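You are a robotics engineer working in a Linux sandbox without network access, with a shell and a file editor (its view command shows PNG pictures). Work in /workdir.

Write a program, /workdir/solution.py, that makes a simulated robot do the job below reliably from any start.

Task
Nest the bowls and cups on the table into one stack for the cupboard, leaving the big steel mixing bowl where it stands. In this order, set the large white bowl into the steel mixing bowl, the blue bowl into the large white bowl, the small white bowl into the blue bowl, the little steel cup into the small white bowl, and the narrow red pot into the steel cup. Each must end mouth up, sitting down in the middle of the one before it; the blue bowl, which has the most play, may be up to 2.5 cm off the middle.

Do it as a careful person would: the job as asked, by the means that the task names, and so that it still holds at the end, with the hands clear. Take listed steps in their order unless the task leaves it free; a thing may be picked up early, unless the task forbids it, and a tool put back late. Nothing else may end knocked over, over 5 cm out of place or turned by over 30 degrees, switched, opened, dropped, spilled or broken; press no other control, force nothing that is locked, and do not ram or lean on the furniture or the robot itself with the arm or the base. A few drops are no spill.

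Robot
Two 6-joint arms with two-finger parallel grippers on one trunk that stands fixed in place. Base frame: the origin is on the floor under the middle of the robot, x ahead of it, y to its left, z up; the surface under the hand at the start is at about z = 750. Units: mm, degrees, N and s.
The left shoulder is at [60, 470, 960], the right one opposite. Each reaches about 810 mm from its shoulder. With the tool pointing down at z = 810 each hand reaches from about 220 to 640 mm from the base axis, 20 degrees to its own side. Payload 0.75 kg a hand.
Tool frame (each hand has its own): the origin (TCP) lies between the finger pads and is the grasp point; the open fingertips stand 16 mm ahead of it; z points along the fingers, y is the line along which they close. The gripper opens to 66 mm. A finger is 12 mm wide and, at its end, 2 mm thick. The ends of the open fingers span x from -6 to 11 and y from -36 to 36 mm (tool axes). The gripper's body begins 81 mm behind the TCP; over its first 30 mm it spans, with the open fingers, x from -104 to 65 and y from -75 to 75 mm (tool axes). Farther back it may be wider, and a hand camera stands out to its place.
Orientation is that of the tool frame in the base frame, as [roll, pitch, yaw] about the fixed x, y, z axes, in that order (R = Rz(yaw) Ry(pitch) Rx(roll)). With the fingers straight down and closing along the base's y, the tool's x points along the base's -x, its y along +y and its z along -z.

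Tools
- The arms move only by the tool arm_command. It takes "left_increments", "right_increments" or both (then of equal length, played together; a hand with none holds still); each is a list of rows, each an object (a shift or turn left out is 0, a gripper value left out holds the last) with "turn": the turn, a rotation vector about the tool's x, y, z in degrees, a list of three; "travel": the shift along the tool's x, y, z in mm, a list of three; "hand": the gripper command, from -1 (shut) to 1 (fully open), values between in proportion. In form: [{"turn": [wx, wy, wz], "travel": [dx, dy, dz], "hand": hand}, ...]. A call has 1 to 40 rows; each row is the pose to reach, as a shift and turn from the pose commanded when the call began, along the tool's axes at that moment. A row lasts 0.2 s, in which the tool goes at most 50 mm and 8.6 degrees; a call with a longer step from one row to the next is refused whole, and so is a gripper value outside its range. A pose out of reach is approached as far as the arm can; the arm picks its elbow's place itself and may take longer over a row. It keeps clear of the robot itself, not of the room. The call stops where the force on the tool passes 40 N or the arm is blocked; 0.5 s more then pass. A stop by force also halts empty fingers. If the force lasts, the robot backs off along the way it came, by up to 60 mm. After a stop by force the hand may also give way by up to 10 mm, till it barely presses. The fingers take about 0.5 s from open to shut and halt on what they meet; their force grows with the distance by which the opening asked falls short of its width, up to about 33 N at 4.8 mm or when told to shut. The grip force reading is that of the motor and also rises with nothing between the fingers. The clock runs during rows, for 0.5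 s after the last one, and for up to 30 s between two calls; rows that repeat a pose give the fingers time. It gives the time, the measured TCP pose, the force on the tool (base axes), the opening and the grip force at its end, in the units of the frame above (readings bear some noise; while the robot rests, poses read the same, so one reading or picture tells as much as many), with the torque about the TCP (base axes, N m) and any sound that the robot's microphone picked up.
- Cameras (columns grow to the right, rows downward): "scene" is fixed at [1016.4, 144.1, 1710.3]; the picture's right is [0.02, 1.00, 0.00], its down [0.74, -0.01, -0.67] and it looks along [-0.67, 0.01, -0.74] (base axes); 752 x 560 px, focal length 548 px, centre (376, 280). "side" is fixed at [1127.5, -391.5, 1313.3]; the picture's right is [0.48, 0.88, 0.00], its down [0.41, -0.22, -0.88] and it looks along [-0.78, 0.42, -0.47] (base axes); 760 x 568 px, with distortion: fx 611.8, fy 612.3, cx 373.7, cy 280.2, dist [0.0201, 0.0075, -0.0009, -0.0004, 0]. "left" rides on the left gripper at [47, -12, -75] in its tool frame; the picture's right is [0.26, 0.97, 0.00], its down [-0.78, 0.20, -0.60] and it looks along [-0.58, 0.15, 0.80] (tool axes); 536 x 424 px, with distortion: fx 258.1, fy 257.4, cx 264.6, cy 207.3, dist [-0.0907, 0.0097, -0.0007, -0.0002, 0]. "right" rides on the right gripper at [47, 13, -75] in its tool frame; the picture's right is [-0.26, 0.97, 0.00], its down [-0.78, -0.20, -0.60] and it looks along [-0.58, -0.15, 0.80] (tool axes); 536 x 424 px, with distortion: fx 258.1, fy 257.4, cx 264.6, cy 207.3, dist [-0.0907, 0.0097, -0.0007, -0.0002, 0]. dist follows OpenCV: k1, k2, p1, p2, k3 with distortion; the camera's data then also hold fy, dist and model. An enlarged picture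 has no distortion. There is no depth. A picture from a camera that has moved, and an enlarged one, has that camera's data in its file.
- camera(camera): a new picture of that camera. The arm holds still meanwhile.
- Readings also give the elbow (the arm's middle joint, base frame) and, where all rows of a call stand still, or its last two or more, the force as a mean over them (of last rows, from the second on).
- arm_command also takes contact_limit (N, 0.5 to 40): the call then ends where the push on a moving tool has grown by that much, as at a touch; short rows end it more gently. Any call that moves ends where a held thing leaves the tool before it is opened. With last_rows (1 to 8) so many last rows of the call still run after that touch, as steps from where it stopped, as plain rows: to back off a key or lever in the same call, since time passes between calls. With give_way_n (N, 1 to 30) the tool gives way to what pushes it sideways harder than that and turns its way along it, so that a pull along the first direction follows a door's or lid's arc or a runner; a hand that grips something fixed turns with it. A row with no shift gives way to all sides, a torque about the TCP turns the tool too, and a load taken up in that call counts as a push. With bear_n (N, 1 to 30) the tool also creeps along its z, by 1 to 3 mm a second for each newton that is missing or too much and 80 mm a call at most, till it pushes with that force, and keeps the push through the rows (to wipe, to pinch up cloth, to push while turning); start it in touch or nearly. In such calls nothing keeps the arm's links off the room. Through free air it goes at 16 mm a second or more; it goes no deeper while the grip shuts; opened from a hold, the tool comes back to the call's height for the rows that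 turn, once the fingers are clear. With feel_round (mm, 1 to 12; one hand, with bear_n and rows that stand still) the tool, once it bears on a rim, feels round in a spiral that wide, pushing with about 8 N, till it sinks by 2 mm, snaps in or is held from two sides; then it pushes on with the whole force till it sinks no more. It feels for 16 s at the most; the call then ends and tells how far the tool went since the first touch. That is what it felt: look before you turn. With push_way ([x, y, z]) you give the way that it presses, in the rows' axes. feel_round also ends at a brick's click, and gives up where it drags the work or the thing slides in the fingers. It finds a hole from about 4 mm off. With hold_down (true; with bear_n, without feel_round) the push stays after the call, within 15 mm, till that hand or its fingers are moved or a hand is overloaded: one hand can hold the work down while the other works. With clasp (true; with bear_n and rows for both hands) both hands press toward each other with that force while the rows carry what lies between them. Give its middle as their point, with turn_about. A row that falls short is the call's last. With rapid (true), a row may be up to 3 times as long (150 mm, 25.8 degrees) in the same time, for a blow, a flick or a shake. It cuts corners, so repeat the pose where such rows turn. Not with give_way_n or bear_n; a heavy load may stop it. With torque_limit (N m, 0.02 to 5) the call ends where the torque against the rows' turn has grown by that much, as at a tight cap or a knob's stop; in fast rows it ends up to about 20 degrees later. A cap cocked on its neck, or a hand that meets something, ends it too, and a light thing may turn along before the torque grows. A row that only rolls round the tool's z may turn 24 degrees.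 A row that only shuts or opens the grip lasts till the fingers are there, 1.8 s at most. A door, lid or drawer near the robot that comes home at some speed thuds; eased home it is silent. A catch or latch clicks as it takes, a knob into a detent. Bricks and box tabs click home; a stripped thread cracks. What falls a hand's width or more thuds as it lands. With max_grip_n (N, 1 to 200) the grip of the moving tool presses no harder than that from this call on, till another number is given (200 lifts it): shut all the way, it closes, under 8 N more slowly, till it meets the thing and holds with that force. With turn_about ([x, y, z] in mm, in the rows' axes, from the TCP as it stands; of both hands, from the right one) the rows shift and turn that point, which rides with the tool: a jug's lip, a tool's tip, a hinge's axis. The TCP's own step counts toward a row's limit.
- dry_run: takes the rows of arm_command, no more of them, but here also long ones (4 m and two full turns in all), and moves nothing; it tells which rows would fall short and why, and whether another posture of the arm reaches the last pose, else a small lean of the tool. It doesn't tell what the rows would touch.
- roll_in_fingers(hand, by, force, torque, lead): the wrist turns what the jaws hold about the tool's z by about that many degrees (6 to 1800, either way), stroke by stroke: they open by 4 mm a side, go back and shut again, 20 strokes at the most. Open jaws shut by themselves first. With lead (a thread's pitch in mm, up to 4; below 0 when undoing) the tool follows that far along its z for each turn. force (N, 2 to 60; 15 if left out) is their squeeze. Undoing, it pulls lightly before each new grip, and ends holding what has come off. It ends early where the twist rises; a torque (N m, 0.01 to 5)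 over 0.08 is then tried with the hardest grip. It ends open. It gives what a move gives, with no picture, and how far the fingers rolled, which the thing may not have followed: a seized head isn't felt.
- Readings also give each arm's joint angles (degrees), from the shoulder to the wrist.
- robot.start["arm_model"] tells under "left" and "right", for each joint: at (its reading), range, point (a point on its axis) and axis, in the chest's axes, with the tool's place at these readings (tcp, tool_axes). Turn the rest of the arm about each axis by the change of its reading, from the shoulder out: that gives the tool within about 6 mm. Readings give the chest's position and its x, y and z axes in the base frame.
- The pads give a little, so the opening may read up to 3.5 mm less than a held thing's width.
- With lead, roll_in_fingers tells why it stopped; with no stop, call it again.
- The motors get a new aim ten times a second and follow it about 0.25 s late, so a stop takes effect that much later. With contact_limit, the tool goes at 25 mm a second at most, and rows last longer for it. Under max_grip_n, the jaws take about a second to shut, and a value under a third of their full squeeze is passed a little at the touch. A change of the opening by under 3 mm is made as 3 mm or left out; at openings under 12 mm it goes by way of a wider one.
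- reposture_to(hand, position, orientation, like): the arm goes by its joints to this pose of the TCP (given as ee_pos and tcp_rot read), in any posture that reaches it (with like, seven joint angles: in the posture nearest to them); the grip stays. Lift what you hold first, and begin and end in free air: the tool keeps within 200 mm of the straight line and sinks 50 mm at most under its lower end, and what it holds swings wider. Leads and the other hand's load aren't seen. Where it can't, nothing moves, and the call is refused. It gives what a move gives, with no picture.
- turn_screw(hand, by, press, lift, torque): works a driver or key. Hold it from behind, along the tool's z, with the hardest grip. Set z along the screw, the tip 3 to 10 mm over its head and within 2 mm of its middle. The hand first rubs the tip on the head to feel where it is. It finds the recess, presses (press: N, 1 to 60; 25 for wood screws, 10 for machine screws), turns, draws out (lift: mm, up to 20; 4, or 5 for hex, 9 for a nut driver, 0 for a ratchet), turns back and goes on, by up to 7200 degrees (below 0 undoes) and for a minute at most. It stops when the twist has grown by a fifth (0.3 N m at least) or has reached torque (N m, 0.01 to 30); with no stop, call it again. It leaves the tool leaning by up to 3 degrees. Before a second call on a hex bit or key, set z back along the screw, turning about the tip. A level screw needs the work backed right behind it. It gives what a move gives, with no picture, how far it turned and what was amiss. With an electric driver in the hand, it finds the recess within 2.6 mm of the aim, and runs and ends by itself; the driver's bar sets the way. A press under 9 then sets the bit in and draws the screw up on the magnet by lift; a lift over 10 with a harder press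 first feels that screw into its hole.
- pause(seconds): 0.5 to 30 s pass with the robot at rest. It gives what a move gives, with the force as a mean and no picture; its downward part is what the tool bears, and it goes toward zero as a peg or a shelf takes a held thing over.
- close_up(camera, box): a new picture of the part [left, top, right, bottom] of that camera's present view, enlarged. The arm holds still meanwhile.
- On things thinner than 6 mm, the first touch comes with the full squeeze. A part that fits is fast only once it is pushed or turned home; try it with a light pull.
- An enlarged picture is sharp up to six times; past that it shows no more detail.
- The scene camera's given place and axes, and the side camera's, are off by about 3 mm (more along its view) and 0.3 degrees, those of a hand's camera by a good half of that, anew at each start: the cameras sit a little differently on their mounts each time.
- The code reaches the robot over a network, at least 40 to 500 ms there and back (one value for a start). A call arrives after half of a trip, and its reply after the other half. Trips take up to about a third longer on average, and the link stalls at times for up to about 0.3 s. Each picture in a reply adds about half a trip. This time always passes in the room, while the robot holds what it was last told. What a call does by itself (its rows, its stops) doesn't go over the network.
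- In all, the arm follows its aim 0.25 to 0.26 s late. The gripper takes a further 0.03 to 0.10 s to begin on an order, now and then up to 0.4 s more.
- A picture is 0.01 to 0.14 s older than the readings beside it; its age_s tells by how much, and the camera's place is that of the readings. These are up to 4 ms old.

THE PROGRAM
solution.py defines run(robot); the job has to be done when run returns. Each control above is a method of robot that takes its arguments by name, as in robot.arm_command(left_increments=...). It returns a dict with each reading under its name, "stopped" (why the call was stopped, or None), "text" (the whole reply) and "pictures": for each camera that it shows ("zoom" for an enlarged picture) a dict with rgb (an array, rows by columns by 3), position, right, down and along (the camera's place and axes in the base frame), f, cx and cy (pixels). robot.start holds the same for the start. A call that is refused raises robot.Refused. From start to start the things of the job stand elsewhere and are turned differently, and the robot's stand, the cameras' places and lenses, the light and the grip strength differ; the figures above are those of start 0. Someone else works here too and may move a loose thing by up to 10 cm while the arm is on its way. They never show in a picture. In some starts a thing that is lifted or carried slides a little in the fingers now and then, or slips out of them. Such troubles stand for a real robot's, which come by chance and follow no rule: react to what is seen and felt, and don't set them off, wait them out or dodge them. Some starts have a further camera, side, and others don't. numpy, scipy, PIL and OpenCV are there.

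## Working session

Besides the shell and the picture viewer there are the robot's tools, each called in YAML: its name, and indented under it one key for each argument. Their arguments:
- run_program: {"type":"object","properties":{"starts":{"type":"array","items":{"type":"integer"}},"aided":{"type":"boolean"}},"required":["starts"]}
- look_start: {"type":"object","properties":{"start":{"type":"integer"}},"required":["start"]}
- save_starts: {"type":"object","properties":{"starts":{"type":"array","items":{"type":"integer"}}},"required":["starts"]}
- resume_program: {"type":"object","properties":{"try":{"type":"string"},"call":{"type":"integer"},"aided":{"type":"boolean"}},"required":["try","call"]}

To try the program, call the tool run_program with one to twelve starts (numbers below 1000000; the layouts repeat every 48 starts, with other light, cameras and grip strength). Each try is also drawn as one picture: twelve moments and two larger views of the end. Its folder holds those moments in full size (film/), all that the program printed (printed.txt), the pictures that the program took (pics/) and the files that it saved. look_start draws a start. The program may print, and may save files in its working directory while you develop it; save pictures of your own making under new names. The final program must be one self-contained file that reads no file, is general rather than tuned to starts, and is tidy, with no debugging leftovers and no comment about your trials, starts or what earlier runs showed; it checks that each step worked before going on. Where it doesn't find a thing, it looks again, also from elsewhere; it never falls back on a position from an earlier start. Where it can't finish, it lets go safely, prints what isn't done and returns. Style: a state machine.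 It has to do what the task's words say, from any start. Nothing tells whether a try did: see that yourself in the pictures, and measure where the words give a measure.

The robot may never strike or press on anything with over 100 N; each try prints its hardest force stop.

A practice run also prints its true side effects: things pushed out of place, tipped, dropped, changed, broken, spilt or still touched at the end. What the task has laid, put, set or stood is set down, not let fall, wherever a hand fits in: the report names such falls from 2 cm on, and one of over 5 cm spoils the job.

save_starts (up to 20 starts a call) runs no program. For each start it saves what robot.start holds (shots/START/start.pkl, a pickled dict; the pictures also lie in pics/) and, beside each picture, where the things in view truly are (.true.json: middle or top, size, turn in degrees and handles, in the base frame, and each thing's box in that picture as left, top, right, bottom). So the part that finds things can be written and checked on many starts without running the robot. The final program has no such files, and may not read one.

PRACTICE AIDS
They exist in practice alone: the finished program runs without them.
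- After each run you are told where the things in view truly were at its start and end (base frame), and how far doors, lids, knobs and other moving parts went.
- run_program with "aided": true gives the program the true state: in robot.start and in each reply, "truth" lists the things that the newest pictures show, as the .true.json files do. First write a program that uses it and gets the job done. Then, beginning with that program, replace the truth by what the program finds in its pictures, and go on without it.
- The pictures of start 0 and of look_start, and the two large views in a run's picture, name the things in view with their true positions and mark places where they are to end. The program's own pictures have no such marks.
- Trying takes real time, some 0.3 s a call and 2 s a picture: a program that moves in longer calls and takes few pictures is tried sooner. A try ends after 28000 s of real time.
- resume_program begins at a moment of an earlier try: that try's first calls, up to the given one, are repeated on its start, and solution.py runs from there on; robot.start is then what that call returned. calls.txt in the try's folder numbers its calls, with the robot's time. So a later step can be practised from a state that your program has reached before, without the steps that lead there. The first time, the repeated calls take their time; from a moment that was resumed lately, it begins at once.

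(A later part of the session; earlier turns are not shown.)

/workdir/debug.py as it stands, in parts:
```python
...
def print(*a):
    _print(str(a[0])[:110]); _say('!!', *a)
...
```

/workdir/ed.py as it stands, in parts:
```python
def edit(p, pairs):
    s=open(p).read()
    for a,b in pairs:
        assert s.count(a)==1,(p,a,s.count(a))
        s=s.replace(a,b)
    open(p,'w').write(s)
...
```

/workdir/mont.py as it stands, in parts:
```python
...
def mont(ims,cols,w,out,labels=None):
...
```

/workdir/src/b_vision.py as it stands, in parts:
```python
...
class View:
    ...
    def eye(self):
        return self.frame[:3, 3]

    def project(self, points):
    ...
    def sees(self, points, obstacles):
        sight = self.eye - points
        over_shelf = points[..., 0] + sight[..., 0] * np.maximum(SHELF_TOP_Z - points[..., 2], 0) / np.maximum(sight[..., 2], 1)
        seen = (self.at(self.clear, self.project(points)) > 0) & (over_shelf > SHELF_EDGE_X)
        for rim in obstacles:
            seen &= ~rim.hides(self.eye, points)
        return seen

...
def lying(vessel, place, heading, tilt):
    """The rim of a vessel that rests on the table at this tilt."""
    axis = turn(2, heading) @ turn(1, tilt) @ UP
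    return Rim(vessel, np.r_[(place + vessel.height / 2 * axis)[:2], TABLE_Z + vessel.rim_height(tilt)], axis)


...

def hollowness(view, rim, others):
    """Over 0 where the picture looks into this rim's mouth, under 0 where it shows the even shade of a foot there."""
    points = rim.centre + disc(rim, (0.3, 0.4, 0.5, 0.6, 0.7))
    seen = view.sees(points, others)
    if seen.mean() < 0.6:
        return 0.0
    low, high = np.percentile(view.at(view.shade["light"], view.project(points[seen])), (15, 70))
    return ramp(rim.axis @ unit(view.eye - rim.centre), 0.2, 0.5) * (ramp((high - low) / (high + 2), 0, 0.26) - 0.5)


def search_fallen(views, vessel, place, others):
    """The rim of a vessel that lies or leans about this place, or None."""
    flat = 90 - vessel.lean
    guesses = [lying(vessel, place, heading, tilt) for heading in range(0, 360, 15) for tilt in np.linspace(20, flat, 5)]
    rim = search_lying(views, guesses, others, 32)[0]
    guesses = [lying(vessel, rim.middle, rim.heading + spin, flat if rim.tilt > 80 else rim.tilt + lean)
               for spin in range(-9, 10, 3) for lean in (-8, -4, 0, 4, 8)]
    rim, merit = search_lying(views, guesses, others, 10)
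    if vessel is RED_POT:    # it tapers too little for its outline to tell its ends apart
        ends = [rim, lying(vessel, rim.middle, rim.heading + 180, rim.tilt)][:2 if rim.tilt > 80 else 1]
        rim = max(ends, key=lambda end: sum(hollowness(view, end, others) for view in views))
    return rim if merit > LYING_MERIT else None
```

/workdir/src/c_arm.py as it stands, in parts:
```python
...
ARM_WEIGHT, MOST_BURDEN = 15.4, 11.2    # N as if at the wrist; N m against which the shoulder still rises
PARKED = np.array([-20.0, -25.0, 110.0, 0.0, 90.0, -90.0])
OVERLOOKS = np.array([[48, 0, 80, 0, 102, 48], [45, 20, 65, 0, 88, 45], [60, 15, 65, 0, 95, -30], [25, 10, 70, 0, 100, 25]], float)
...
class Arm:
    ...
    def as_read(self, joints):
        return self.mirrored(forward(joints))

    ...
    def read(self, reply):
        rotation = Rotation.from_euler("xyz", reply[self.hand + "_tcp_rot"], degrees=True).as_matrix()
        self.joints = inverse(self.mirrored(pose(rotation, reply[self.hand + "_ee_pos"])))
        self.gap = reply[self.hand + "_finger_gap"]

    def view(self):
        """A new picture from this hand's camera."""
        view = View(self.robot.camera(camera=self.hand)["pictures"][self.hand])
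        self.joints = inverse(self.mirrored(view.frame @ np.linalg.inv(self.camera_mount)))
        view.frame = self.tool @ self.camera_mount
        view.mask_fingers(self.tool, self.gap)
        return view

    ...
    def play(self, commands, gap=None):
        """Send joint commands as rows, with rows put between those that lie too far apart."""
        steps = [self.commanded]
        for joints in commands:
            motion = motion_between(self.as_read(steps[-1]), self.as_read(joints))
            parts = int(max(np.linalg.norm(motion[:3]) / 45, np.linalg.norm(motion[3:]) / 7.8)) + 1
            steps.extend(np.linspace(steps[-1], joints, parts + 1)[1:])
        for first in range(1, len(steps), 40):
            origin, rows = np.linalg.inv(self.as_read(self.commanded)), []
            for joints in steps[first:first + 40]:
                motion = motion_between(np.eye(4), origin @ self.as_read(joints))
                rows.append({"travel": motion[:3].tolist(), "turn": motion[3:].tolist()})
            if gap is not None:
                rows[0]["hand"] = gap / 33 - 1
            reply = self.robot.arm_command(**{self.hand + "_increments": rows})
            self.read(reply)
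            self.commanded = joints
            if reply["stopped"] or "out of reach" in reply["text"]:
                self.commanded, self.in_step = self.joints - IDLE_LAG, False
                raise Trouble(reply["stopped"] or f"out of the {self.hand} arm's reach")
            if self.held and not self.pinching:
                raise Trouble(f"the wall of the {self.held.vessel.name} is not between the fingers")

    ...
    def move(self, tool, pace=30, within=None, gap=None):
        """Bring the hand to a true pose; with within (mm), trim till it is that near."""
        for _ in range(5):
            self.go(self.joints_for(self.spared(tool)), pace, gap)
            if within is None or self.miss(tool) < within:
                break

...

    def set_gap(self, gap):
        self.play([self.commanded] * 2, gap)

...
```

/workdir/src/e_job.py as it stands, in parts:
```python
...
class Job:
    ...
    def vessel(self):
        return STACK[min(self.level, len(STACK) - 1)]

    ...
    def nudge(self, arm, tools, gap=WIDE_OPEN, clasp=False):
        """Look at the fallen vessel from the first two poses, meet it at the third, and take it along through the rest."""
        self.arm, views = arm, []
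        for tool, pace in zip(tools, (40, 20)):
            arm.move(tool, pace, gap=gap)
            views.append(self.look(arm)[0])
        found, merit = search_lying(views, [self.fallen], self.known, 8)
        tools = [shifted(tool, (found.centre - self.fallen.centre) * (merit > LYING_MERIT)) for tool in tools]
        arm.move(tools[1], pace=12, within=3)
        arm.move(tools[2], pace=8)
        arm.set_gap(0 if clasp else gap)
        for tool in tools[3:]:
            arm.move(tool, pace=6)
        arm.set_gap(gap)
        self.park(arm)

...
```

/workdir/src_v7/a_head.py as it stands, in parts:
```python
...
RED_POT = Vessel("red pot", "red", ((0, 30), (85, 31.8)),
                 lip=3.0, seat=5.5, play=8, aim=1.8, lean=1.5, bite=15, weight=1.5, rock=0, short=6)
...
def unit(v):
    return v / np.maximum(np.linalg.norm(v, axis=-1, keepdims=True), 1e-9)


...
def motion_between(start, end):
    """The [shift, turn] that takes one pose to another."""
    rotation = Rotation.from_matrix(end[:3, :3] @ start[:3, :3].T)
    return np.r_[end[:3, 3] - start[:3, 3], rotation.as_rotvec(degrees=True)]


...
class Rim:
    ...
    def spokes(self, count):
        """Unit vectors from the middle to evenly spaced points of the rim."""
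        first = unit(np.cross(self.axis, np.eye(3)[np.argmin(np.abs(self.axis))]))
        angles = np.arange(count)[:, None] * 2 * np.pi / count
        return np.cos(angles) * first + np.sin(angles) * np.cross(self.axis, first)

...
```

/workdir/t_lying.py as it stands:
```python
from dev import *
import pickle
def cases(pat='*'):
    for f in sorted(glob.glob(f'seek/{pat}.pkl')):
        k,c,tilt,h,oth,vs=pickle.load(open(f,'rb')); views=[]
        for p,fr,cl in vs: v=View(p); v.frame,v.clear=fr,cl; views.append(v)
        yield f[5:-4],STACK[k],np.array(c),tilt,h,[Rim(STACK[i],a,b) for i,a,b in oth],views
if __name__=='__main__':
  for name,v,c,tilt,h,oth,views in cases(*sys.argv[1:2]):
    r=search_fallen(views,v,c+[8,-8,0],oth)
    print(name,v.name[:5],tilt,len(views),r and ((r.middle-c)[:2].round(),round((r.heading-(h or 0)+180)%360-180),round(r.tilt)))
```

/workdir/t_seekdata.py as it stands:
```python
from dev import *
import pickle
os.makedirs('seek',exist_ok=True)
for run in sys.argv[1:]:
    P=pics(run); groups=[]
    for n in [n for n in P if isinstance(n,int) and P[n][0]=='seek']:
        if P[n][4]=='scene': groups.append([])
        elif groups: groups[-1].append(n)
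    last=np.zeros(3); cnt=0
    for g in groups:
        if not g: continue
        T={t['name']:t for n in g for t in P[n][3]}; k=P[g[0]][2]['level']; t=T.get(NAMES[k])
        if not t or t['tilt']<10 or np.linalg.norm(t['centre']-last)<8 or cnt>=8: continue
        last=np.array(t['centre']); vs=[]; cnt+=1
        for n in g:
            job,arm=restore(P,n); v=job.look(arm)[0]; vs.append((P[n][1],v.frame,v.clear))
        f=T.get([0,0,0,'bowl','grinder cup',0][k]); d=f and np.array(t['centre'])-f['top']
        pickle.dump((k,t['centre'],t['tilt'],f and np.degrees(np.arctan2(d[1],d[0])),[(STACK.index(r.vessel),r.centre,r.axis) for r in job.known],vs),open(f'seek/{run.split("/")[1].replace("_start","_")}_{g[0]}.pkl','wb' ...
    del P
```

```bash
cd /workdir && for s in 38 44 47; do echo "#### $s"; grep "SEEK\|!!\|plan_tipping\|plan_dragging" runs/034_start$s/dbg.txt | cut -c1-130 | head -40; done; echo; grep -n "SEEK" runs/034_start43/dbg.txt; awk '/== stand_up/{f=1} f' runs/034_start43/dbg.txt | cut -c1-170 | head -90
```

```text
#### 38
!! lift: DROPPED small white bowl
!! lift: DROPPED steel cup
!! lift: DROPPED steel cup
!! lift: DROPPED steel cup
!! lift: DROPPED red pot
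 SEEK stand_up (array([299. , -241.6, 781.1]), -102, 88) true [293.0, -239.0, 780.0] 90 None
 plan_tipping right z [10.4 48.9 -86.6] x [-97.8 20.8 0. ] 0.3s
 SEEK stand_up (array([305.7, -217.6, 781.1]), -105, 88) true [298.0, -215.0, 780.0] 90 None
 plan_tipping right z [9.7 36.2 -92.7] x [-96.6 25.9 0. ] 0.5s
 SEEK stand_up (array([311. , -193.6, 781.1]), -105, 88) true [305.0, -191.0, 780.0] 90 None
 plan_tipping right z [9.7 36.2 -92.7] x [96.6 -25.9 -0. ] 0.4s
 SEEK stand_up (array([317.7, -165.6, 781.1]), -105, 88) true [312.0, -164.0, 780.0] 90 None
 plan_tipping right z [12.9 48.3 -86.6] x [-96.6 25.9 0. ] 0.3s
 SEEK stand_up (array([324.5, -138.9, 781.1]), -105, 88) true [319.0, -137.0, 780.0] 90 None
 plan_tipping right z [12.9 48.3 -86.6] x [-96.6 25.9 0. ] 0.3s
 SEEK stand_up (array([332.5, -116.1, 781.1]), -108, 88) true [326.0, -111.0, 780.0] 90 None
 plan_tipping right z [-10.4 48.9 -86.6] x [-97.8 -20.8 0. ] 0.3s
 plan_dragging right [-33.4 0.2 0. 0. 0. 30. ] 0.8s
 SEEK stand_up (array([304.5, -114.6, 781.1]), 105, 88) true [298.0, -108.0, 780.0] 90 None
 plan_tipping right z [9.7 -36.2 -92.7] x [-96.6 -25.9 -0. ] 0.6s
 SEEK choose False true [313.0, -180.0, 793.0] 0 None
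!! lift: DROPPED red pot
!! lift: DROPPED red pot
!! Done: all five are nested in the steel mixing bowl
#### 44
!! lift: DROPPED small white bowl
!! lift: DROPPED steel cup
 SEEK stand_up (array([236.3, 142.5, 787.5]), 87, 87) true [239.0, 140.0, 786.0] 86 88
 plan_tipping left z [-2.6 -49.9 -86.6] x [-99.9 5.2 -0. ] 0.2s
 SEEK choose False true [236.0, 58.0, 788.0] 0 0
!! lift: DROPPED steel cup
 SEEK stand_up (array([239.6, -75.3, 787.5]), -84, 87) true [241.0, -79.0, 786.0] 87 -85
 plan_tipping right z [-5.2 49.7 -86.6] x [-99.5 -10.5 0. ] 0.2s
 SEEK choose False true [230.0, 4.0, 788.0] 0 0
!! lift: DROPPED steel cup
 SEEK stand_up (array([267.9, -114.5, 787.5]), -87, 87) true [267.0, -119.0, 786.0] 87 -83
 plan_tipping right z [-2.6 49.9 -86.6] x [-99.9 -5.2 0. ] 0.3s
 SEEK choose False true [259.0, -33.0, 788.0] 0 0
!! lift: DROPPED red pot
!! lift: DROPPED red pot
 SEEK stand_up (array([332.9, -346.5, 781.1]), -30, 88) true [333.0, -349.0, 780.0] 90 None
 plan_tipping right z [-43.3 25. -86.6] x [-50. -86.6 0. ] 0.2s
 SEEK choose False true [267.0, -313.0, 793.0] 0 None
!! lift: DROPPED red pot
 SEEK stand_up (array([386.7, -362.8, 781.1]), -24, 88) true [386.0, -366.0, 780.0] 90 None
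 plan_tipping right z [-29.4 40.5 -86.6] x [-80.9 -58.8 0. ] 0.3s
 plan_dragging right [4.7 35.8 0. 0. 0. -30. ] 1.1s
 SEEK stand_up (array([389.4, -333.3, 781.1]), -54, 88) true [391.0, -336.0, 780.0] 90 None
 plan_tipping right z [-29.4 40.5 -86.6] x [-80.9 -58.8 0. ] 0.4s
 SEEK choose False true [346.0, -277.0, 793.0] 0 None
!! lift: stopped in row 8 (right hand): the held thing left the tool; the commanded pose is now the measured one
!! Done: all five are nested in the steel mixing bowl
#### 47
!! lift: DROPPED small white bowl
!! lift: DROPPED steel cup
!! lift: DROPPED steel cup
 SEEK stand_up (array([286.6, 279.8, 787.5]), 39, 87) true [283.0, 284.0, 786.0] 87 38
 plan_tipping left z [-17.9 -46.7 -86.6] x [-93.4 35.8 -0. ] 0.3s
 plan_dragging left [34. -2.9 0. -0. -0. 30. ] 1.4s
 SEEK stand_up (array([313.1, 285.1, 787.5]), 69, 87) true [312.0, 284.0, 786.0] 87 66
 plan_tipping left z [-17.9 -46.7 -86.6] x [-93.4 35.8 -0. ] 0.2s
 SEEK choose False true [283.0, 205.0, 788.0] 0 0
!! lift: DROPPED steel cup
!! lift: DROPPED red pot
!! lift: DROPPED red pot
 SEEK stand_up (array([219.5, -106.4, 781.1]), 78, 88) true [221.0, -106.0, 780.0] 90 None
 plan_tipping right z [-18.6 -45.4 -87.1] x [89.4 29. -34.2] 0.7s
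 plan_dragging right [19.3 2.3 0. -0. 0. 30. ] 1.3s
 SEEK stand_up (array([249. , -104.9, 781.1]), 111, 88) true [250.0, -107.0, 780.0] 90 None
 plan_tipping right z [-16.2 -46.3 -87.1] x [87.7 33.7 -34.2] 0.4s
 SEEK choose False true [281.0, -176.0, 793.0] 0 None
!! lift: DROPPED red pot
!! Done: all five are nested in the steel mixing bowl

146: SEEK stand_up (array([238.5, 300. , 789.2]), -27, 12) true [232.0, 303.0, 789.0] 9 -14
254: SEEK stand_up (array([225.2, 255. , 787.5]), 78, 87) true [223.0, 260.0, 786.0] 87 80
== stand_up small white bowl call 108 t=227.7
== choose small white bowl call 108 t=227.7
 pinch left 0 22 [-0.2 1. 0.1]
== approach small white bowl call 108 t=227.7
 109 go l [242. 359. 946.] [21. -21. 134. 11. 73. -152.] miss [0.6 -1.3 1.7 -0.2 -0.4 -0.1] F 8
 110 look l corr [1.6 -2.1 -3.1 -0.5 -0.5 -0.6] 4:0.5/1.00 3:0.8/0.87 0.3s
 111 go l [241. 361. 862.] [21. -10. 143. 13. 55. -156.] miss [0.7 1.4 0.3 -0.1 -0.2 0.2] F 8
 112 look l corr [2.2 -3.1 -1.4 0.8 0.1 -0. ] 3:0.7/0.77 0.2s
 113 go l [235. 355. 825.] [22. -4. 147. 15. 45. -158.] miss [0.2 -0.4 0.8 0.3 0.1 0. ] F 10
 114 look l corr [1.4 -1. 0.2 0.7 -0. -0. ] 3:0.6/0.66 0.2s
== grip small white bowl call 114 t=250.0
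 116 look l corr [0. 0. 0. 0. 0. 0.] 3:0.3/1.00 0.2s
 held [7.4 55.9 6.5] [4.2 7.3] gap 5.0 mid [243.7 299.6 787.9] ax [13.9 -0.7] err [6.7 -5.4 -2.1] T.tilt 13 [12. 2.]
== lift small white bowl call 116 t=251.9
 117 go l [236. 354. 975.] [22. -25. 131. 11. 81. -151.] miss [-0.2 0.2 2.1 0.1 -0. 0.3] F 13
 118 look l corr [-1.1 -0.3 1. -0.9 0.3 -0.2] 4:0.4/0.85 3:0.5/1.00 0.3s
 held [8.5 55.5 18.5] [2.3 16.2] gap 3.4 mid [241.7 303.7 928.3] ax [13.6 -9.1] err [6.7 -8.3 -1.7] T.tilt 16 [12. -7.]
== carry small white bowl call 118 t=255.8
 119 go l [442. 75. 977.] [46. 28. 66. 0. 74. -94.] miss [-0.9 0.4 -2. 0.4 0. -0.1] F 5
 setting 5 3.75 0
== lower small white bowl call 119 t=262.1
 121 look l corr [-6.5 1.5 6.7 0.4 0.2 0.3] 0:0.1/0.98 1:0.2/1.00 2:0.3/0.97 3:0.5/0.95 0.2s
 held [8.8 55.9 19.8] [2.3 16. ] gap 3.4 mid [479. 40.2 941.6] ax [2.6 -3. ] err [2. -5.8 1.6] T.tilt 3 [2. -2.]
 122 go l [444. 76. 898.] [45. 33. 75. 1. 60. -95.] miss [2.2 0.7 0.1 -0.3 0.2 -0. ] F 7
 123 look l corr [-0.1 0.7 0.3 -0.1 -0. -0. ] 0:0.2/0.67 1:0.2/1.00 2:0.2/0.94 3:0.5/0.93 0.3s
 held [8.9 56.3 20.6] [2.3 15.7] gap 3.4 mid [488.3 38.2 856. ] ax [2.5 -1.7] err [2.3 -5.8 1. ] T.tilt 3 [2. -2.]
 124 go l [441. 74. 860.] [45. 35. 78. 0. 55. -94.] miss [-0.4 -1.2 -0.5 -0.2 -0.2 -0.1] F 6
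 125 look l corr [0. 0. 0. 0. 0. 0.] 1:0.1/1.00 2:0.1/0.99 3:0.5/1.00 0.2s
 held [9. 56.4 21. ] [2.2 15.6] gap 3.4 mid [486. 36.1 817.5] ax [2.2 -2.2] err [3. -5.9 0.5] T.tilt 3 [2. 0.]
 126 afar 0.9/1.00 mid [486.6 35.5 818.1] ax [1.8 -1.8] err [3.6 -6.5 1.1] T.tilt 3 [2. 0.]
== release small white bowl call 126 t=269.2
 127 go l [442. 74. 855.] [45. 36. 77. 1. 55. -94.] miss [0.2 -1.2 2.1 -0.4 -0.4 0.2] F 23
 128 look l corr [0. 0. 0. 0. 0. 0.] 1:0.1/0.38 2:0.1/0.07 3:0.5/1.00 0.3s
 held [8.9 56.6 20.3] [2.1 14.7] gap 3.4 mid [486.5 36.2 812. ] ax [2.2 -1.9] err [3.5 -5.8 -0. ] T.tilt 3 [2. -2.]
 130 go l [436. 79. 891.] [45. 32. 77. 1. 60. -94.] miss [-0.7 -0.6 -0.2 -0.1 0.1 -0.3] F 20
== inspect steel cup call 130 t=278.1
 131 go l [434. 78. 944.] [45. 29. 71. 1. 69. -94.] miss [-1.7 -0.3 -0.8 0.4 0.2 -0.3] F 9
 132 go l [291. 549. 1088.] [-20. -25. 110. -0. 90. -89.] miss [0.6 -0.6 0. 0.2 0.2 0.1] F 13
 STACK steel mix 1.0/0.98 mid [482.2 45.7 812.4] ax [0. 0.] err [2.2 -4.3 0.4] T.tilt 0 [480.0, 50.0, 812.0]
 STACK large whi 1.0/1.00 mid [482.9 41.4 812. ] ax [-0. 0.] err [2.9 -5.6 -0. ] T.tilt 0 [480.0, 47.0, 812.0]
 STACK blue bowl 1.0/0.85 mid [484.9 38.2 800.5] ax [0.1 -0.1] err [2.9 -4.8 -0.5] T.tilt 0 [482.0, 43.0, 801.0]
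 STACK small whi 1.0/1.00 mid [484.7 37.6 810.5] ax [-0.2 0.1] err [2.7 -5.4 -0.5] T.tilt 0 [482.0, 43.0, 811.0]
== choose steel cup call 134 t=284.8
 pinch left 18 24 [0. 1. 0.]
== approach steel cup call 134 t=284.8
 135 go l [285. 86. 946.] [65. 12. 100. -16. 60. -106.] miss [-0.8 0.6 1.2 -0.2 0.1 -0. ] F 17
 136 look l corr [-0.3 0.5 0.1 -0.6 0.3 0.8] 0:0.2/0.90 5:0.4/1.00 4:0.8/0.99 1:0.2/0.95 0.3s
 137 go l [285. 85. 858.] [65. 20. 106. -20. 46. -101.] miss [-0.8 -0.6 1.7 -0.3 0.1 -0.2] F 7
 138 look l corr [-1.2 -1. -1.8 0.1 -0. -0. ] 4:0.7/0.92 0.4s
 139 go l [288. 84. 818.] [65. 25. 107. -22. 41. -98.] miss [1.4 0.8 1.5 -0.2 0.3 0. ] F 7
 140 go l [286. 83. 815.] [65. 25. 107. -23. 41. -97.] miss [-0.1 -0.1 -1. -0.1 0.2 0.1] F 6
 141 look l corr [-0.1 0.4 0.1 -0.1 -0.1 0. ] 4:0.6/0.89 0.3s
== grip steel cup call 141 t=301.5
 143 look l corr [0. 0. 0. 0. 0. 0.] 4:0.5/1.00 0.2s
 held [8.1 36.1 -8.7] [16.2 -0.8] gap 5.1 mid [291.9 45.5 790.1] ax [-1.6 3.8] err [2.9 -6.5 -0.9] T.tilt 6 [-2. 7.]
 144 go l [283. 83. 915.] [65. 15. 101. -17. 56. -106.] miss [-2.6 -0.3 0.2 0.2 0.3 -0.4] F 11
 145 go l [308. 86. 900.] [40. 42. 71. 40. 100. -142.] miss [1.9 -0.1 -0.7 0.1 -0.3 0.1] F 23
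 148 go l [335. 94. 920.] [37. 44. 63. 40. 106. -140.] miss [1.2 1.4 -1.9 0.2 -0.2 0.1] F 2
!! lift: DROPPED steel cup
== recover steel cup call 148 t=316.3
 151 go l [336. 95. 946.] [37. 42. 61. 40. 109. -138.] miss [0.3 0.6 1.2 0. -0.3 0. ] F 13
 152 go l [288. 549. 1087.] [-20. -25. 110. -0. 90. -90.] miss [-0.1 -0.2 0.6 0. -0. -0. ] F 15
== inspect steel cup call 152 t=328.7
 STACK steel mix 1.0/0.98 mid [482.1 45.7 812.4] ax [0. 0.] err [2.1 -4.3 0.4] T.tilt 0 [480.0, 50.0, 812.0]
 STACK large whi 1.0/1.00 mid [482.8 41.4 812. ] ax [-0. 0.] err [2.8 -5.6 -0. ] T.tilt 0 [480.0, 47.0, 812.0]
 STACK blue bowl 1.0/0.85 mid [484.8 38.2 800.5] ax [0.1 -0. ] err [2.8 -4.8 -0.5] T.tilt 0 [482.0, 43.0, 801.0]
 STACK small whi 1.0/1.00 mid [484.7 37.6 810.5] ax [-0.2 0.1] err [2.7 -5.4 -0.5] T.tilt 0 [482.0, 43.0, 811.0]
== survey steel cup call 154 t=328.7
== choose steel cup call 155 t=328.7
 pinch left 18 24 [0.6 0.8 0. ]
== approach steel cup call 155 t=328.7
 156 go l [265. 57. 945.] [65. 11. 101. -5. 52. -152.] miss [-0.4 -2.2 0.5 0.2 0.1 0. ] F 17
 157 look l corr [0.3 0.7 0.5 -0. 0.1 0.2] 0:0.1/1.00 5:0.4/1.00 4:0.8/0.93 0.3s
 158 go l [266. 58. 858.] [65. 18. 108. -7. 37. -150.] miss [0.5 -0.6 1.6 -0.2 -0.1 -0.1] F 8
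 159 look l corr [-1. -0.5 -0.9 -0. -0.1 -0. ] 4:0.7/0.90 0.3s
 160 go l [263. 57. 817.] [65. 23. 110. -9. 31. -148.] miss [-0.4 0.2 0.7 -0.1 -0. 0.1] F 8
 161 look l corr [-0.1 0.2 0.4 -0.1 -0.2 0. ] 4:0.6/0.97 0.3s
== grip steel cup call 161 t=347.5
 163 look l corr [0. 0. 0. 0. 0. 0.] 4:0.4/1.00 0.2s
 held [4.4 34.9 -5.8] [17.9 3.1] gap 3.8 mid [243.3 28.5 788.2] ax [-0.3 0.2] err [3.3 -4.5 0.2] T.tilt 0
 164 go l [262. 57. 916.] [65. 13. 104. -6. 47. -151.] miss [-1.2 0.3 -0.4 0.2 0.3 -0.1] F 11
 165 go l [234. 29. 934.] [87. 35. 81. -51. 91. -130.] miss [-0.4 -1.5 1.5 -0.6 -0.1 -0.2] F 14
 168 go l [206. 18. 952.] [90. 35. 76. -50. 96. -131.] miss [-0.9 0. -1.1 -0. 0.1 -0.1] F 21
!! lift: DROPPED steel cup
== recover steel cup call 168 t=361.0
 170 go l [287. 550. 1087.] [-20. -25. 110. -0. 90. -90.] miss [-0.3 -0.2 0.1 0.1 0.1 0. ] F 11
== inspect steel cup call 170 t=371.1
 STACK steel mix 1.0/0.99 mid [482.2 45.7 812.4] ax [0. 0.] err [2.2 -4.3 0.4] T.tilt 0 [480.0, 50.0, 812.0]
 STACK large whi 1.0/1.00 mid [482.9 41.4 812. ] ax [-0. 0.] err [2.9 -5.6 -0. ] T.tilt 0 [480.0, 47.0, 812.0]
 STACK blue bowl 1.0/0.85 mid [484.9 38.2 800.5] ax [0.1 -0.1] err [2.9 -4.8 -0.5] T.tilt 0 [482.0, 43.0, 801.0]
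```

```bash
cd /workdir && sed -n 250,312p runs/034_start43/dbg.txt | cut -c1-250; ls runs/034_start43 | sed -n '/v1[89]/p;/v2/p' | tr '\n' ' '; python3 t_seekdata.py runs/034_start38 runs/034_start44 runs/034_start47; ls runs/034_start38 | grep seek | head -8
```

```text
 187 look l corr [0.4 -1.2 0.1 -0. 0.1 -0.1] 0:0.3/0.50 1:0.2/1.00 0.2s
 188 go l [289. 549. 1088.] [-20. -25. 110. -0. 90. -90.] miss [-0.5 -0.8 -0.4 -0.1 0.4 -0. ] F 12
 search_lying [223.9 256.2 787.5] h 75 tilt 87 0.46 2.5s
 search_lying [225.2 255. 787.5] h 78 tilt 87 0.49 1.0s
 SEEK stand_up (array([225.2, 255. , 787.5]), 78, 87) true [223.0, 260.0, 786.0] 87 80
== stand_up steel cup call 188 t=421.8
 plan_tipping left z [-12.7 -56.7 -81.4] x [-89.4 -29. 34.2] 0.2s
 plan_dragging left [34.6 5.5 0. 0. 0. 30. ] 0.8s
 189 go l [266. 238. 948.] [42. 2. 111. 9. 80. -63.] miss [0.4 0.9 0.2 -0.1 -0.4 0.1] F 13
 190 look l corr [1.9 5.5 -1.5 -0.3 -0.2 -0.4] 5:1.0/0.99 0.3s
 191 go l [243. 240. 861.] [45. 9. 122. 10. 64. -62.] miss [0.4 -1.6 -1.1 0.1 -0.2 0.2] F 8
 192 look l corr [0. 0. 0. 0. 0. 0.] 0.1s
 search_lying [223.2 259. 787.5] h 78 tilt 87 0.39 0.1s
 193 go l [241. 244. 861.] [44. 8. 123. 11. 64. -63.] miss [0.5 -1.1 -1.2 -0.2 0.1 -0. ] F 17
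 194 go l [233. 247. 829.] [45. 11. 126. 12. 56. -64.] miss [2.4 -0.8 4. -0.4 -0.1 0.2] F 15
 196 go l [239. 247. 829.] [44. 12. 126. 12. 56. -62.] miss [-1.6 -1.4 4.4 -0.5 -0.2 0.5] F 27
 197 go l [254. 248. 831.] [41. 12. 125. 14. 56. -59.] miss [2.6 -1.5 6.7 -0.8 -0.3 -0.1] F 33
 TEXT 198 arm_command ['stopped in row 8 (left hand): the force on the tool passed its limit at 46 N (the readings are from after the stop); the commanded pose is now the measured one']
 198 go l [263. 249. 832.] [39. 12. 124. 15. 56. -54.] miss [4.5 -1.5 7.4 -0.9 -0.5 -0.8] F 5
!! stand_up: stopped in row 8 (left hand): the force on the tool passed its limit at 46 N (the readings are from after the stop); the commanded pose is now the measured one
== recover steel cup call 198 t=444.5
 201 go l [262. 251. 934.] [39. 1. 116. 13. 76. -49.] miss [-1.3 2.2 -10.8 1.2 1.4 -0.1] F 11
 202 go l [293. 552. 1083.] [-18. -25. 110. -1. 90. -89.] miss [2.1 -2.8 -4.1 0.8 0.7 -0.2] F 8
== inspect steel cup call 203 t=454.8
 STACK steel mix 1.0/0.98 mid [482.1 45.7 812.4] ax [0. 0.] err [2.1 -4.3 0.4] T.tilt 0 [480.0, 50.0, 812.0]
 STACK large whi 1.0/1.00 mid [482.9 41.4 812. ] ax [-0. 0.] err [2.9 -5.6 -0. ] T.tilt 0 [480.0, 47.0, 812.0]
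 STACK blue bowl 1.0/0.85 mid [484.8 38.3 800.5] ax [0.1 -0.1] err [2.8 -4.7 -0.5] T.tilt 0 [482.0, 43.0, 801.0]
 STACK small whi 1.0/1.00 mid [484.8 37.6 810.5] ax [-0.2 0.1] err [2.8 -5.4 0.5] T.tilt 0 [482.0, 43.0, 810.0]
== survey steel cup call 205 t=454.8
== choose steel cup call 206 t=454.8
 pinch left 24 24 [-0.6 -0.8 0. ]
== approach steel cup call 206 t=454.8
 207 go l [234. 208. 945.] [54. 11. 102. 4. 92. 13.] miss [-1.6 0.7 0.3 -0.1 -0.1 -0.3] F 16
 208 look l corr [-2.3 -6.8 -1.6 -0.4 -0.1 0.8] 0:0.1/0.80 1:0.1/1.00 2:0.1/0.73 3:0.2/1.00 4:0.7/0.15 0.5s
!! approach: the steel cup is not where it was
== recover steel cup call 208 t=464.1
 210 go l [287. 548. 1083.] [-20. -25. 111. 0. 90. -90.] miss [-1.6 -0.3 -2.1 -0.2 0.2 -0. ] F 11
== inspect steel cup call 210 t=470.6
 STACK steel mix 1.0/0.99 mid [482.1 45.7 812.4] ax [0. 0.] err [2.1 -4.3 0.4] T.tilt 0 [480.0, 50.0, 812.0]
 STACK large whi 1.0/1.00 mid [482.9 41.4 812. ] ax [-0. 0.] err [2.9 -5.6 -0. ] T.tilt 0 [480.0, 47.0, 812.0]
 STACK blue bowl 1.0/0.85 mid [484.9 38.2 800.5] ax [0.1 -0.1] err [2.9 -4.8 -0.5] T.tilt 0 [482.0, 43.0, 801.0]
 STACK small whi 1.0/1.00 mid [484.8 37.6 810.5] ax [-0.2 0.1] err [2.8 -5.4 0.5] T.tilt 0 [482.0, 43.0, 810.0]
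== survey steel cup call 212 t=470.6
== seek steel cup call 215 t=470.6
 217 go l [347. 263. 945.] [28. 17. 94. 12. 93. -155.] miss [1.6 -0. 1.3 0.2 -0.4 -0.1] F 17
 218 look l corr [0. 0. 0. 0. 0. 0.] 0.1s
 219 go l [288. 547. 1084.] [-20. -25. 110. 0. 90. -90.] miss [-0.9 -1.2 -1.5 -0.2 0.3 -0. ] F 7
 220 go l [179. 361. 947.] [32. -45. 149. 7. 67. -32.] miss [2. -0.1 2.9 -0.1 -0.1 -0.2] F 13
 221 look l corr [-0.7 0. 1.9 0.6 0.2 -0. ] 0:1.0/0.85 1:1.0/0.90 2:0.1/0.03 3:0.6/0.88 0.2s
 222 go l [288. 550. 1088.] [-20. -25. 110. 0. 90. -90.] miss [0.7 1.1 1.2 -0.1 -0.1 0.1] F 14
 223 go l [298. 351. 944.] [7. -7. 126. 25. 75. -123.] miss [0.9 -0.7 1.2 0.1 -0.4 0.1] F 8
 224 look l corr [0. 0. 0. 0. 0. 0.] 0:0.1/0.55 5:1.0/0.41 1:0.1/1.00 2:0.1/0.00 3:0.1/0.30 0.7s
 225 go l [288. 548. 1086.] [-20. -25. 110. -0. 90. -89.] miss [0.4 -0.7 -1.1 -0.1 0.2 0.4] F 10
 226 go l [131. 254. 945.] [92. -23. 140. -26. 68. 102.] miss [1.4 -1. 1.6 -0. 0.4 0. ] F 8
 227 look l corr [0.1 -0. 0.7 -0. 0.2 -0. ] 0:0.2/0.74 1:0.1/1.00 0.2s
 227 go l [130. 254. 945.] [92. -23. 140. -26. 68. 102.] miss [-155.5 -282.4 -143.3 -17.5 -18.4 67.5] F 8
!! seek: row 21 steps farther than a row can; nothing moved
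== recover steel cup call 227 t=513.6
 229 go l [130. 254. 946.] [92. -24. 140. -26. 68. 102.] miss [-155.5 -282.4 -143.1 -17.5 -18.4 67.5] F 7
!! recover: row 21 steps farther than a row can; nothing moved
== recover steel cup call 229 t=517.3
 231 go l [130. 254. 946.] [92. -24. 140. -26. 68. 102.] miss [-155.5 -282.4 -143.1 -17.5 -18.4 67.5] F 7
!! recover: row 21 steps farther than a row can; nothing moved
v181_seek.jpg v184_seek.jpg v187_seek.jpg v190_stand_up.jpg v192_stand_up.jpg v205_inspect.jpg v208_approach.jpg v212_inspect.jpg v218_seek.jpg v221_seek.jpg v224_seek.jpg v227_seek.jpg v233_seek.jpg
v236_seek.jpg
v239_seek.jpg
v242_seek.jpg
v262_seek.jpg
v265_seek.jpg
v268_seek.jpg
v271_seek.jpg
```

```bash
cd /workdir && cat > t_flip.py <<'EOF'
from t_lying import *
ims=[];labs=[]
for name,v,c,tilt,h,oth,views in cases():
    if v is not RED_POT: continue
    r=search_fallen(views,v,c+[8,-8,0],oth); ends=[r,lying(v,r.middle,r.heading+180,r.tilt)]
    print(name,round(r.heading),[np.array([hollowness(w,e,oth) for w in views]) for e in ends])
    if name in sys.argv[1:]:
        for w in views:
            u=w.project(r.middle).astype(int); im=cv2.copyMakeBorder(w.rgb[:,:,::-1].astype(np.uint8),300,300,300,300,0); u=u.clip(-200,700)
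            ims.append(im[u[1]+230:u[1]+370,u[0]+210:u[0]+390]); labs.append(name)
if ims: mont(ims,5,300,'/tmp/m.jpg',labs)
EOF
ls seek | tr '\n' ' '; python3 t_flip.py 034_38_233 034_38_262
```

```text
031_38_139.pkl 031_43_137.pkl 031_43_163.pkl 031_43_248.pkl 031_44_185.pkl 032_38_178.pkl 032_38_217.pkl 032_38_257.pkl 032_38_297.pkl 032_38_337.pkl 032_38_372.pkl 032_38_407.pkl 032_38_95.pkl 032_43_200.pkl 032_43_239.pkl 032_43_272.pkl 032_43_307.pkl 032_43_411.pkl 032_43_438.pkl 032_43_465.pkl 032_43_526.pkl 032_44_137.pkl 032_44_225.pkl 032_44_255.pkl 032_45_200.pkl 032_45_224.pkl 032_45_249.pkl 032_45_270.pkl 032_45_97.pkl 034_38_233.pkl 034_38_262.pkl 034_38_294.pkl 034_38_326.pkl 034_38_358.pkl 034_38_390.pkl 034_38_423.pkl 034_44_137.pkl 034_44_195.pkl 034_44_253.pkl 034_44_359.pkl 034_44_413.pkl 034_44_440.pkl 034_47_156.pkl 034_47_183.pkl 034_47_301.pkl 034_47_334.pkl 031_43_248 108 [array([-0.  ,  0.42,  0.  ,  0.19,  0.  ,  0.  ]), array([ 0.  ,  0.  ,  0.  , -0.  ,  0.  , -0.15])]
032_43_411 -144 [array([-0.  ,  0.02,  0.  ,  0.  ]), array([-0.08,  0.  ,  0.  ,  0.  ])]
032_43_438 -114 [array([0.  , 0.1 , 0.  , 0.06]), array([ 0., -0.,  0.,  0.])]
032_43_465 -54 [array([0.26, 0.  , 0.  , 0.  ]), array([ 0.,  0.,  0., -0.])]
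032_43_526 -87 [array([0.  , 0.  , 0.22, 0.  , 0.38]), array([ 0.  , -0.01,  0.  ,  0.  , -0.  ])]
034_38_233 -102 [array([ 0.  , -0.18,  0.  ,  0.26]), array([ 0., -0.,  0.,  0.])]
034_38_262 -102 [array([ 0.  ,  0.  , -0.14,  0.  ,  0.23]), array([ 0.,  0., -0.,  0.,  0.])]
034_38_294 -105 [array([ 0.  ,  0.  , -0.1 ,  0.  ,  0.18]), array([-0.  , -0.08, -0.  ,  0.  ,  0.  ])]
034_38_326 -105 [array([ 0.  ,  0.  , -0.01,  0.  ,  0.19]), array([-0.  , -0.06, -0.  ,  0.  ,  0.  ])]
034_38_358 -105 [array([ 0.  ,  0.  , -0.05,  0.  ,  0.17]), array([ 0.  , -0.07, -0.  ,  0.  ,  0.  ])]
034_38_390 -105 [array([ 0.  ,  0.  ,  0.05, -0.  ,  0.  ,  0.2 ]), array([ 0.  , -0.03, -0.  ,  0.  ,  0.  ,  0.  ])]
034_38_423 102 [array([ 0.  ,  0.5 ,  0.  , -0.07,  0.  , -0.  ]), array([ 0.  ,  0.  ,  0.24, -0.  ,  0.  , -0.29])]
034_44_359 -30 [array([0.4 , 0.  , 0.  , 0.41]), array([-0.  ,  0.  , -0.16,  0.  ])]
034_44_413 -24 [array([0.42, 0.  , 0.  , 0.35]), array([-0.  ,  0.  ,  0.04,  0.  ])]
034_44_440 -54 [array([0.15, 0.  , 0.  , 0.5 ]), array([ 0.  ,  0.  , -0.06,  0.  ])]
034_47_301 78 [array([0.  , 0.16, 0.  , 0.5 , 0.  , 0.  ]), array([ 0.  ,  0.  , -0.24,  0.  ,  0.  ,  0.37])]
034_47_334 108 [array([ 0. ,  0.5,  0. ,  0.3,  0. , -0. ]), array([ 0.  ,  0.  ,  0.01, -0.  ,  0.  , -0.3 ])]
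```

View /tmp/m.jpg

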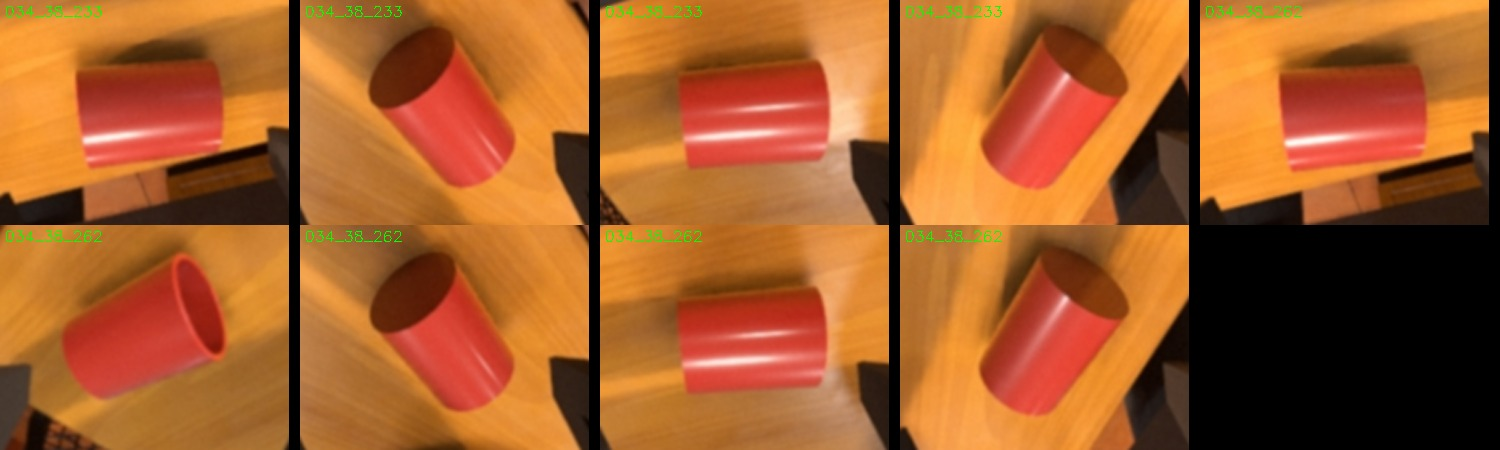

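```bash
cd /workdir && cat > t_flip2.py <<'EOF'
from t_lying import *
def lipness(view, rim, others):
    points = rim.centre + (rim.vessel.radius + np.arange(-11, 9))[:, None] * rim.spokes(36)[:, None]
    seen = view.sees(points[:, 10], others)
    if seen.mean() < 0.6 or rim.axis @ unit(view.eye - rim.centre) < 0.25: return np.nan
    shade = cv2.remap(view.shade[rim.vessel.colour], view.project(points[seen]).astype(np.float32), None, cv2.INTER_LINEAR)
    ridge = (shade[:, 4:-4] - np.maximum(shade[:, :-8], shade[:, 8:])).max(1)
    return np.percentile(ridge, 70)
for name,v,c,tilt,h,oth,views in cases():
    if v is not RED_POT: continue
    r=search_fallen(views,v,c+[8,-8,0],oth); ends=[r,lying(v,r.middle,r.heading+180,r.tilt)]
    print(name,round(r.heading),[np.array([x for w in views for x in [lipness(w,e,oth)] if x==x]).round(1) for e in ends])
EOF
python3 t_flip2.py
```

```text
031_43_248 108 [array([10.7,  5.5], dtype=float32), array([3.2], dtype=float32)]
032_43_411 -144 [array([10.6], dtype=float32), array([3.], dtype=float32)]
032_43_438 -114 [array([9.], dtype=float32), array([], dtype=float64)]
032_43_465 -54 [array([3.8], dtype=float32), array([], dtype=float64)]
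032_43_526 -87 [array([6.7, 6.2], dtype=float32), array([0.8], dtype=float32)]
034_38_233 -102 [array([2.4, 2.7], dtype=float32), array([], dtype=float64)]
034_38_262 -102 [array([2.4, 2.9], dtype=float32), array([7.4], dtype=float32)]
034_38_294 -105 [array([1.9, 2.3], dtype=float32), array([4.], dtype=float32)]
034_38_326 -105 [array([2.6, 2.3], dtype=float32), array([5.5], dtype=float32)]
034_38_358 -105 [array([1.8, 2. ], dtype=float32), array([4.8], dtype=float32)]
034_38_390 -105 [array([2.6, 1.7], dtype=float32), array([6.1], dtype=float32)]
034_38_423 102 [array([19.9, 10.5], dtype=float32), array([1.5, 3.4], dtype=float32)]
034_44_359 -30 [array([5.5, 3.5], dtype=float32), array([1.7], dtype=float32)]
034_44_413 -24 [array([3.7, 3.1], dtype=float32), array([1.4], dtype=float32)]
034_44_440 -54 [array([0.6, 7.9], dtype=float32), array([3.], dtype=float32)]
034_47_301 78 [array([4.4, 5. ], dtype=float32), array([0.9], dtype=float32)]
034_47_334 108 [array([4.2, 2.2], dtype=float32), array([2. , 1.5], dtype=float32)]
```

```bash
cd /workdir && cat > t_flip3.py <<'EOF'
from t_lying import *
import itertools
S=[]
for name,v,c,tilt,h,oth,views in cases():
    if v is not RED_POT: continue
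    r=search_fallen(views,v,c+[8,-8,0],oth); ends=[r,lying(v,r.middle,r.heading+180,r.tilt)]
    if name.startswith('034_38') and r.heading<0: ends=ends[::-1]
    for k,rim in enumerate(ends):
        for view in views:
            points = rim.centre + (rim.vessel.radius + np.arange(-13, 11))[:, None] * rim.spokes(36)[:, None]
            seen = view.sees(points[:, 12], oth); f=rim.axis @ unit(view.eye - rim.centre)
            if seen.mean() < 0.6 or f < 0.25: continue
            S.append((k,cv2.remap(view.rgb, view.project(points[seen]).astype(np.float32), None, cv2.INTER_LINEAR),f))
res=[]
for (nm,w),d,pc,rel in itertools.product({'r':(1,0,0),'r-g':(1,-1,0),'r-.5g':(1,-.5,0),'red':(1,-1.6,.6),'r-g+b':(1,-1,1),'r-.7g+.7b':(1,-.7,.7)}.items(),(3,4,6),(40,55,70,85),(0,1)):
    out=[[],[]]
    for k,rgb,f in S:
        s=rgb@np.array(w); ridge=(s[:,d:-d]-np.maximum(s[:,:-2*d],s[:,2*d:])).max(1)
        out[k].append(np.percentile(ridge,pc)/(np.percentile(s,90)/100 if rel else 1))
    a,b=map(np.array,out); res.append(((a[:,None]>b).mean(),np.percentile(a,15)/b.max(),nm,d,pc,rel,np.sort(a)[:5].round(1),np.sort(b)[-4:].round(1)))
for r in sorted(res,key=lambda r:-r[1])[:12]: print(*r)
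EOF
python3 t_flip3.py
```

```text
0.7355072463768116 56.32986444085596 r 6 40 1 [-5.6 -4.3 -3.9 -3.4 -3.2] [-1.  -0.9 -0.2 -0.1]
0.7481884057971014 53.032715952080714 r 6 40 0 [-11.5  -9.   -8.2  -7.6  -5. ] [-2.4 -2.2 -0.5 -0.1]
0.9202898550724637 2.765161199242525 r-g 6 40 1 [-2.7 -1.9 -0.2  0.9  1.3] [-0.4 -0.   0.3  0.4]
0.9184782608695652 2.204398944193062 r-g 6 40 0 [-3.1 -2.3 -0.2  0.9  1. ] [-0.6 -0.   0.4  0.4]
0.9909420289855072 1.3194689741392533 r-g 4 70 1 [2.8 4.6 4.7 5.5 6.4] [3.7 3.8 4.2 4.5]
0.9945652173913043 1.264106887360698 r-g 3 70 1 [2.2 3.5 4.1 4.2 4.2] [2.2 2.6 3.1 3.3]
0.9601449275362319 1.261185132266387 r-g 6 55 0 [-1.   1.6  3.5  3.6  3.9] [1.6 1.6 1.9 3. ]
0.9166666666666666 1.196562175379538 r-g+b 6 55 0 [-2.6  0.2  2.1  3.5  4.3] [2.3 2.5 2.8 3.3]
0.9891304347826086 1.1605956411389007 r-g 3 70 0 [2.6 4.3 4.6 4.9 4.9] [3.  3.1 3.4 4.2]
0.9891304347826086 1.1440349888002699 r-g 3 85 1 [6.1 6.5 7.  7.9 8.2] [5.7 6.3 7.  7. ]
0.9329710144927537 1.1375288091926017 r-g 4 40 0 [-1.1 -0.2  0.8  1.1  1.1] [0.3 0.6 0.9 0.9]
0.9583333333333334 1.1321832843707367 r-g 6 55 1 [-0.9  1.4  3.3  3.5  3.6] [1.1 1.2 1.4 3.1]
```

```bash
cd /workdir && python3 - <<'EOF'
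from ed import *
s=open('src/b_vision.py').read()
a=s.index('def hollowness'); b=s.index('def search_fallen')
s=s[:a]+'''def hollowness(view, rim, others):
    """Over 0 where the picture shows the red pot's bright lip at this rim, under 0 where it shows its plain foot there."""
    spokes = rim.spokes(36)
    seen = view.sees(rim.centre + rim.vessel.radius * spokes, others)
    if seen.mean() < 0.6 or rim.axis @ unit(view.eye - rim.centre) < 0.25:
        return 0.0
    across = rim.centre + (rim.vessel.radius + np.arange(-13, 11))[:, None] * spokes[seen, None]
    redness = cv2.remap(view.rgb, view.project(across).astype(np.float32), None, cv2.INTER_LINEAR) @ [1, -1, 0]
    ridges = (redness[:, 4:-4] - np.maximum(redness[:, :-8], redness[:, 8:])).max(1)
    return np.percentile(ridges, 70) / max(np.percentile(redness, 90), 1) - 0.046


'''+s[b:]
open('src/b_vision.py','w').write(s)
edit('src/c_arm.py',[("""        for first in range(1, len(steps), 40):
            origin, rows = np.linalg.inv(self.as_read(self.commanded)), []
            for joints in steps[first:first + 40]:
                motion = motion_between(np.eye(4), origin @ self.as_read(joints))
""","""        while len(steps) > 1:
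            origin, rows = np.linalg.inv(self.as_read(self.commanded)), []
            while len(steps) > 1 and len(rows) < 40 and not (rows and np.linalg.norm(rows[-1]["turn"]) > MOST_TURN):
                joints = steps.pop(1)
                motion = motion_between(np.eye(4), origin @ self.as_read(joints))
"""),
("""PARKED = np""","""MOST_TURN = 160.0                       # degrees in one call
PARKED = np"""),
('''    def set_gap(self, gap):''','''    def push(self, tool):
        """A slow move in touch with something; what it falls short by tells nothing about the joints."""
        lags = dict(self.extra_lag)
        self.move(tool, pace=6)
        self.extra_lag = lags

    def set_gap(self, gap):''')])
edit('src/e_job.py',[("""        arm.move(tools[2], pace=8)
""","""        arm.push(tools[2])
"""),("""            arm.move(tool, pace=6)
""","""            arm.push(tool)
""")])
EOF
python3 t_lying.py '034_38*'; cat > exp11.py <<'EOF'

def run(robot):
    for total in (120,150,165,175):
        for off in (5,6.5,7.8):
            rows=[{"turn":[0,0,a]} for a in np.linspace(0,total,26)[1:]]
            R=Rotation.from_rotvec([0,0,total],degrees=True)*Rotation.from_rotvec([off,0,0],degrees=True)
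            rows.append({"turn":R.as_rotvec(degrees=True).tolist()}); rows.append({"travel":[0,0,-400]})
            try: robot.arm_command(left_increments=rows)
            except robot.Refused as e: _print(total,off,str(e)[:30])
EOF
./build.sh dev exp11.py
```

```text
034_38_233 red p 90 4 (array([ 7., -3.]), 78, 88)
034_38_262 red p 90 5 (array([ 8., -3.]), 78, 88)
034_38_294 red p 90 5 (array([ 7., -3.]), 75, 88)
034_38_326 red p 90 5 (array([ 7., -3.]), 75, 88)
034_38_358 red p 90 5 (array([ 6., -3.]), 75, 88)
034_38_390 red p 90 6 (array([ 5., -5.]), 75, 88)
034_38_423 red p 90 6 (array([ 6., -6.]), 102, 88)
1792 solution.py
```

run_program:
  starts: [0]
  aided: true

```text
start 0: the program ran to its end; ended at 5 s after 12 calls; force stops 0; side effects: none; picture: runs/035_start0/film.png
truly, at the start (base frame, mm): serving bowl middle [520.0, 210.0, 808.0], turned -90.0 degrees; mixing bowl top [480.0, -50.0, 754.0], turned -90.0 degrees; fruit bowl middle [500.0, -300.0, 786.0], turned -90.0 degrees; serving bowl top [520.0, 210.0, 761.0], turned -90.0 degrees; cereal bowl middle [262.0, 144.0, 785.0], turned -94.0 degrees; fruit bowl top [500.0, -300.0, 761.0], turned -90.0 degrees; dosing cup middle [268.0, -131.0, 788.0], turned 14.0 degrees; bowl top [262.0, 144.0, 761.0], turned -94.0 degrees; spoon pot middle [280.0, -368.0, 793.0], turned -77.0 degrees; grinder cup top [268.0, -131.0, 754.0], turned 14.0 degrees; steel mixing bowl middle [480.0, -50.0, 812.0], turned -90.0 degrees
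truly, at the end (base frame, mm): serving bowl middle [520.0, 210.0, 808.0], turned -90.0 degrees; mixing bowl top [480.0, -50.0, 754.0], turned -90.0 degrees; fruit bowl middle [500.0, -300.0, 786.0], turned -90.0 degrees; serving bowl top [520.0, 210.0, 761.0], turned -90.0 degrees; cereal bowl middle [262.0, 144.0, 785.0], turned -94.0 degrees; fruit bowl top [500.0, -300.0, 761.0], turned -90.0 degrees; dosing cup middle [268.0, -131.0, 788.0], turned 14.0 degrees; bowl top [262.0, 144.0, 761.0], turned -94.0 degrees; spoon pot middle [280.0, -368.0, 793.0], turned -77.0 degrees; grinder cup top [268.0, -131.0, 754.0], turned 14.0 degrees; steel mixing bowl middle [480.0, -50.0, 812.0], turned -90.0 degrees
120 5 row 27 steps farther than a ro
120 6.5 row 27 steps farther than a ro
120 7.8 row 27 steps farther than a ro
150 5 row 27 steps farther than a ro
150 6.5 row 27 steps farther than a ro
150 7.8 row 27 steps farther than a ro
165 5 row 27 steps farther than a ro
165 6.5 row 27 steps farther than a ro
165 7.8 row 27 steps farther than a ro
175 5 row 27 steps farther than a ro
175 6.5 row 27 steps farther than a ro
175 7.8 row 27 steps farther than a ro
```

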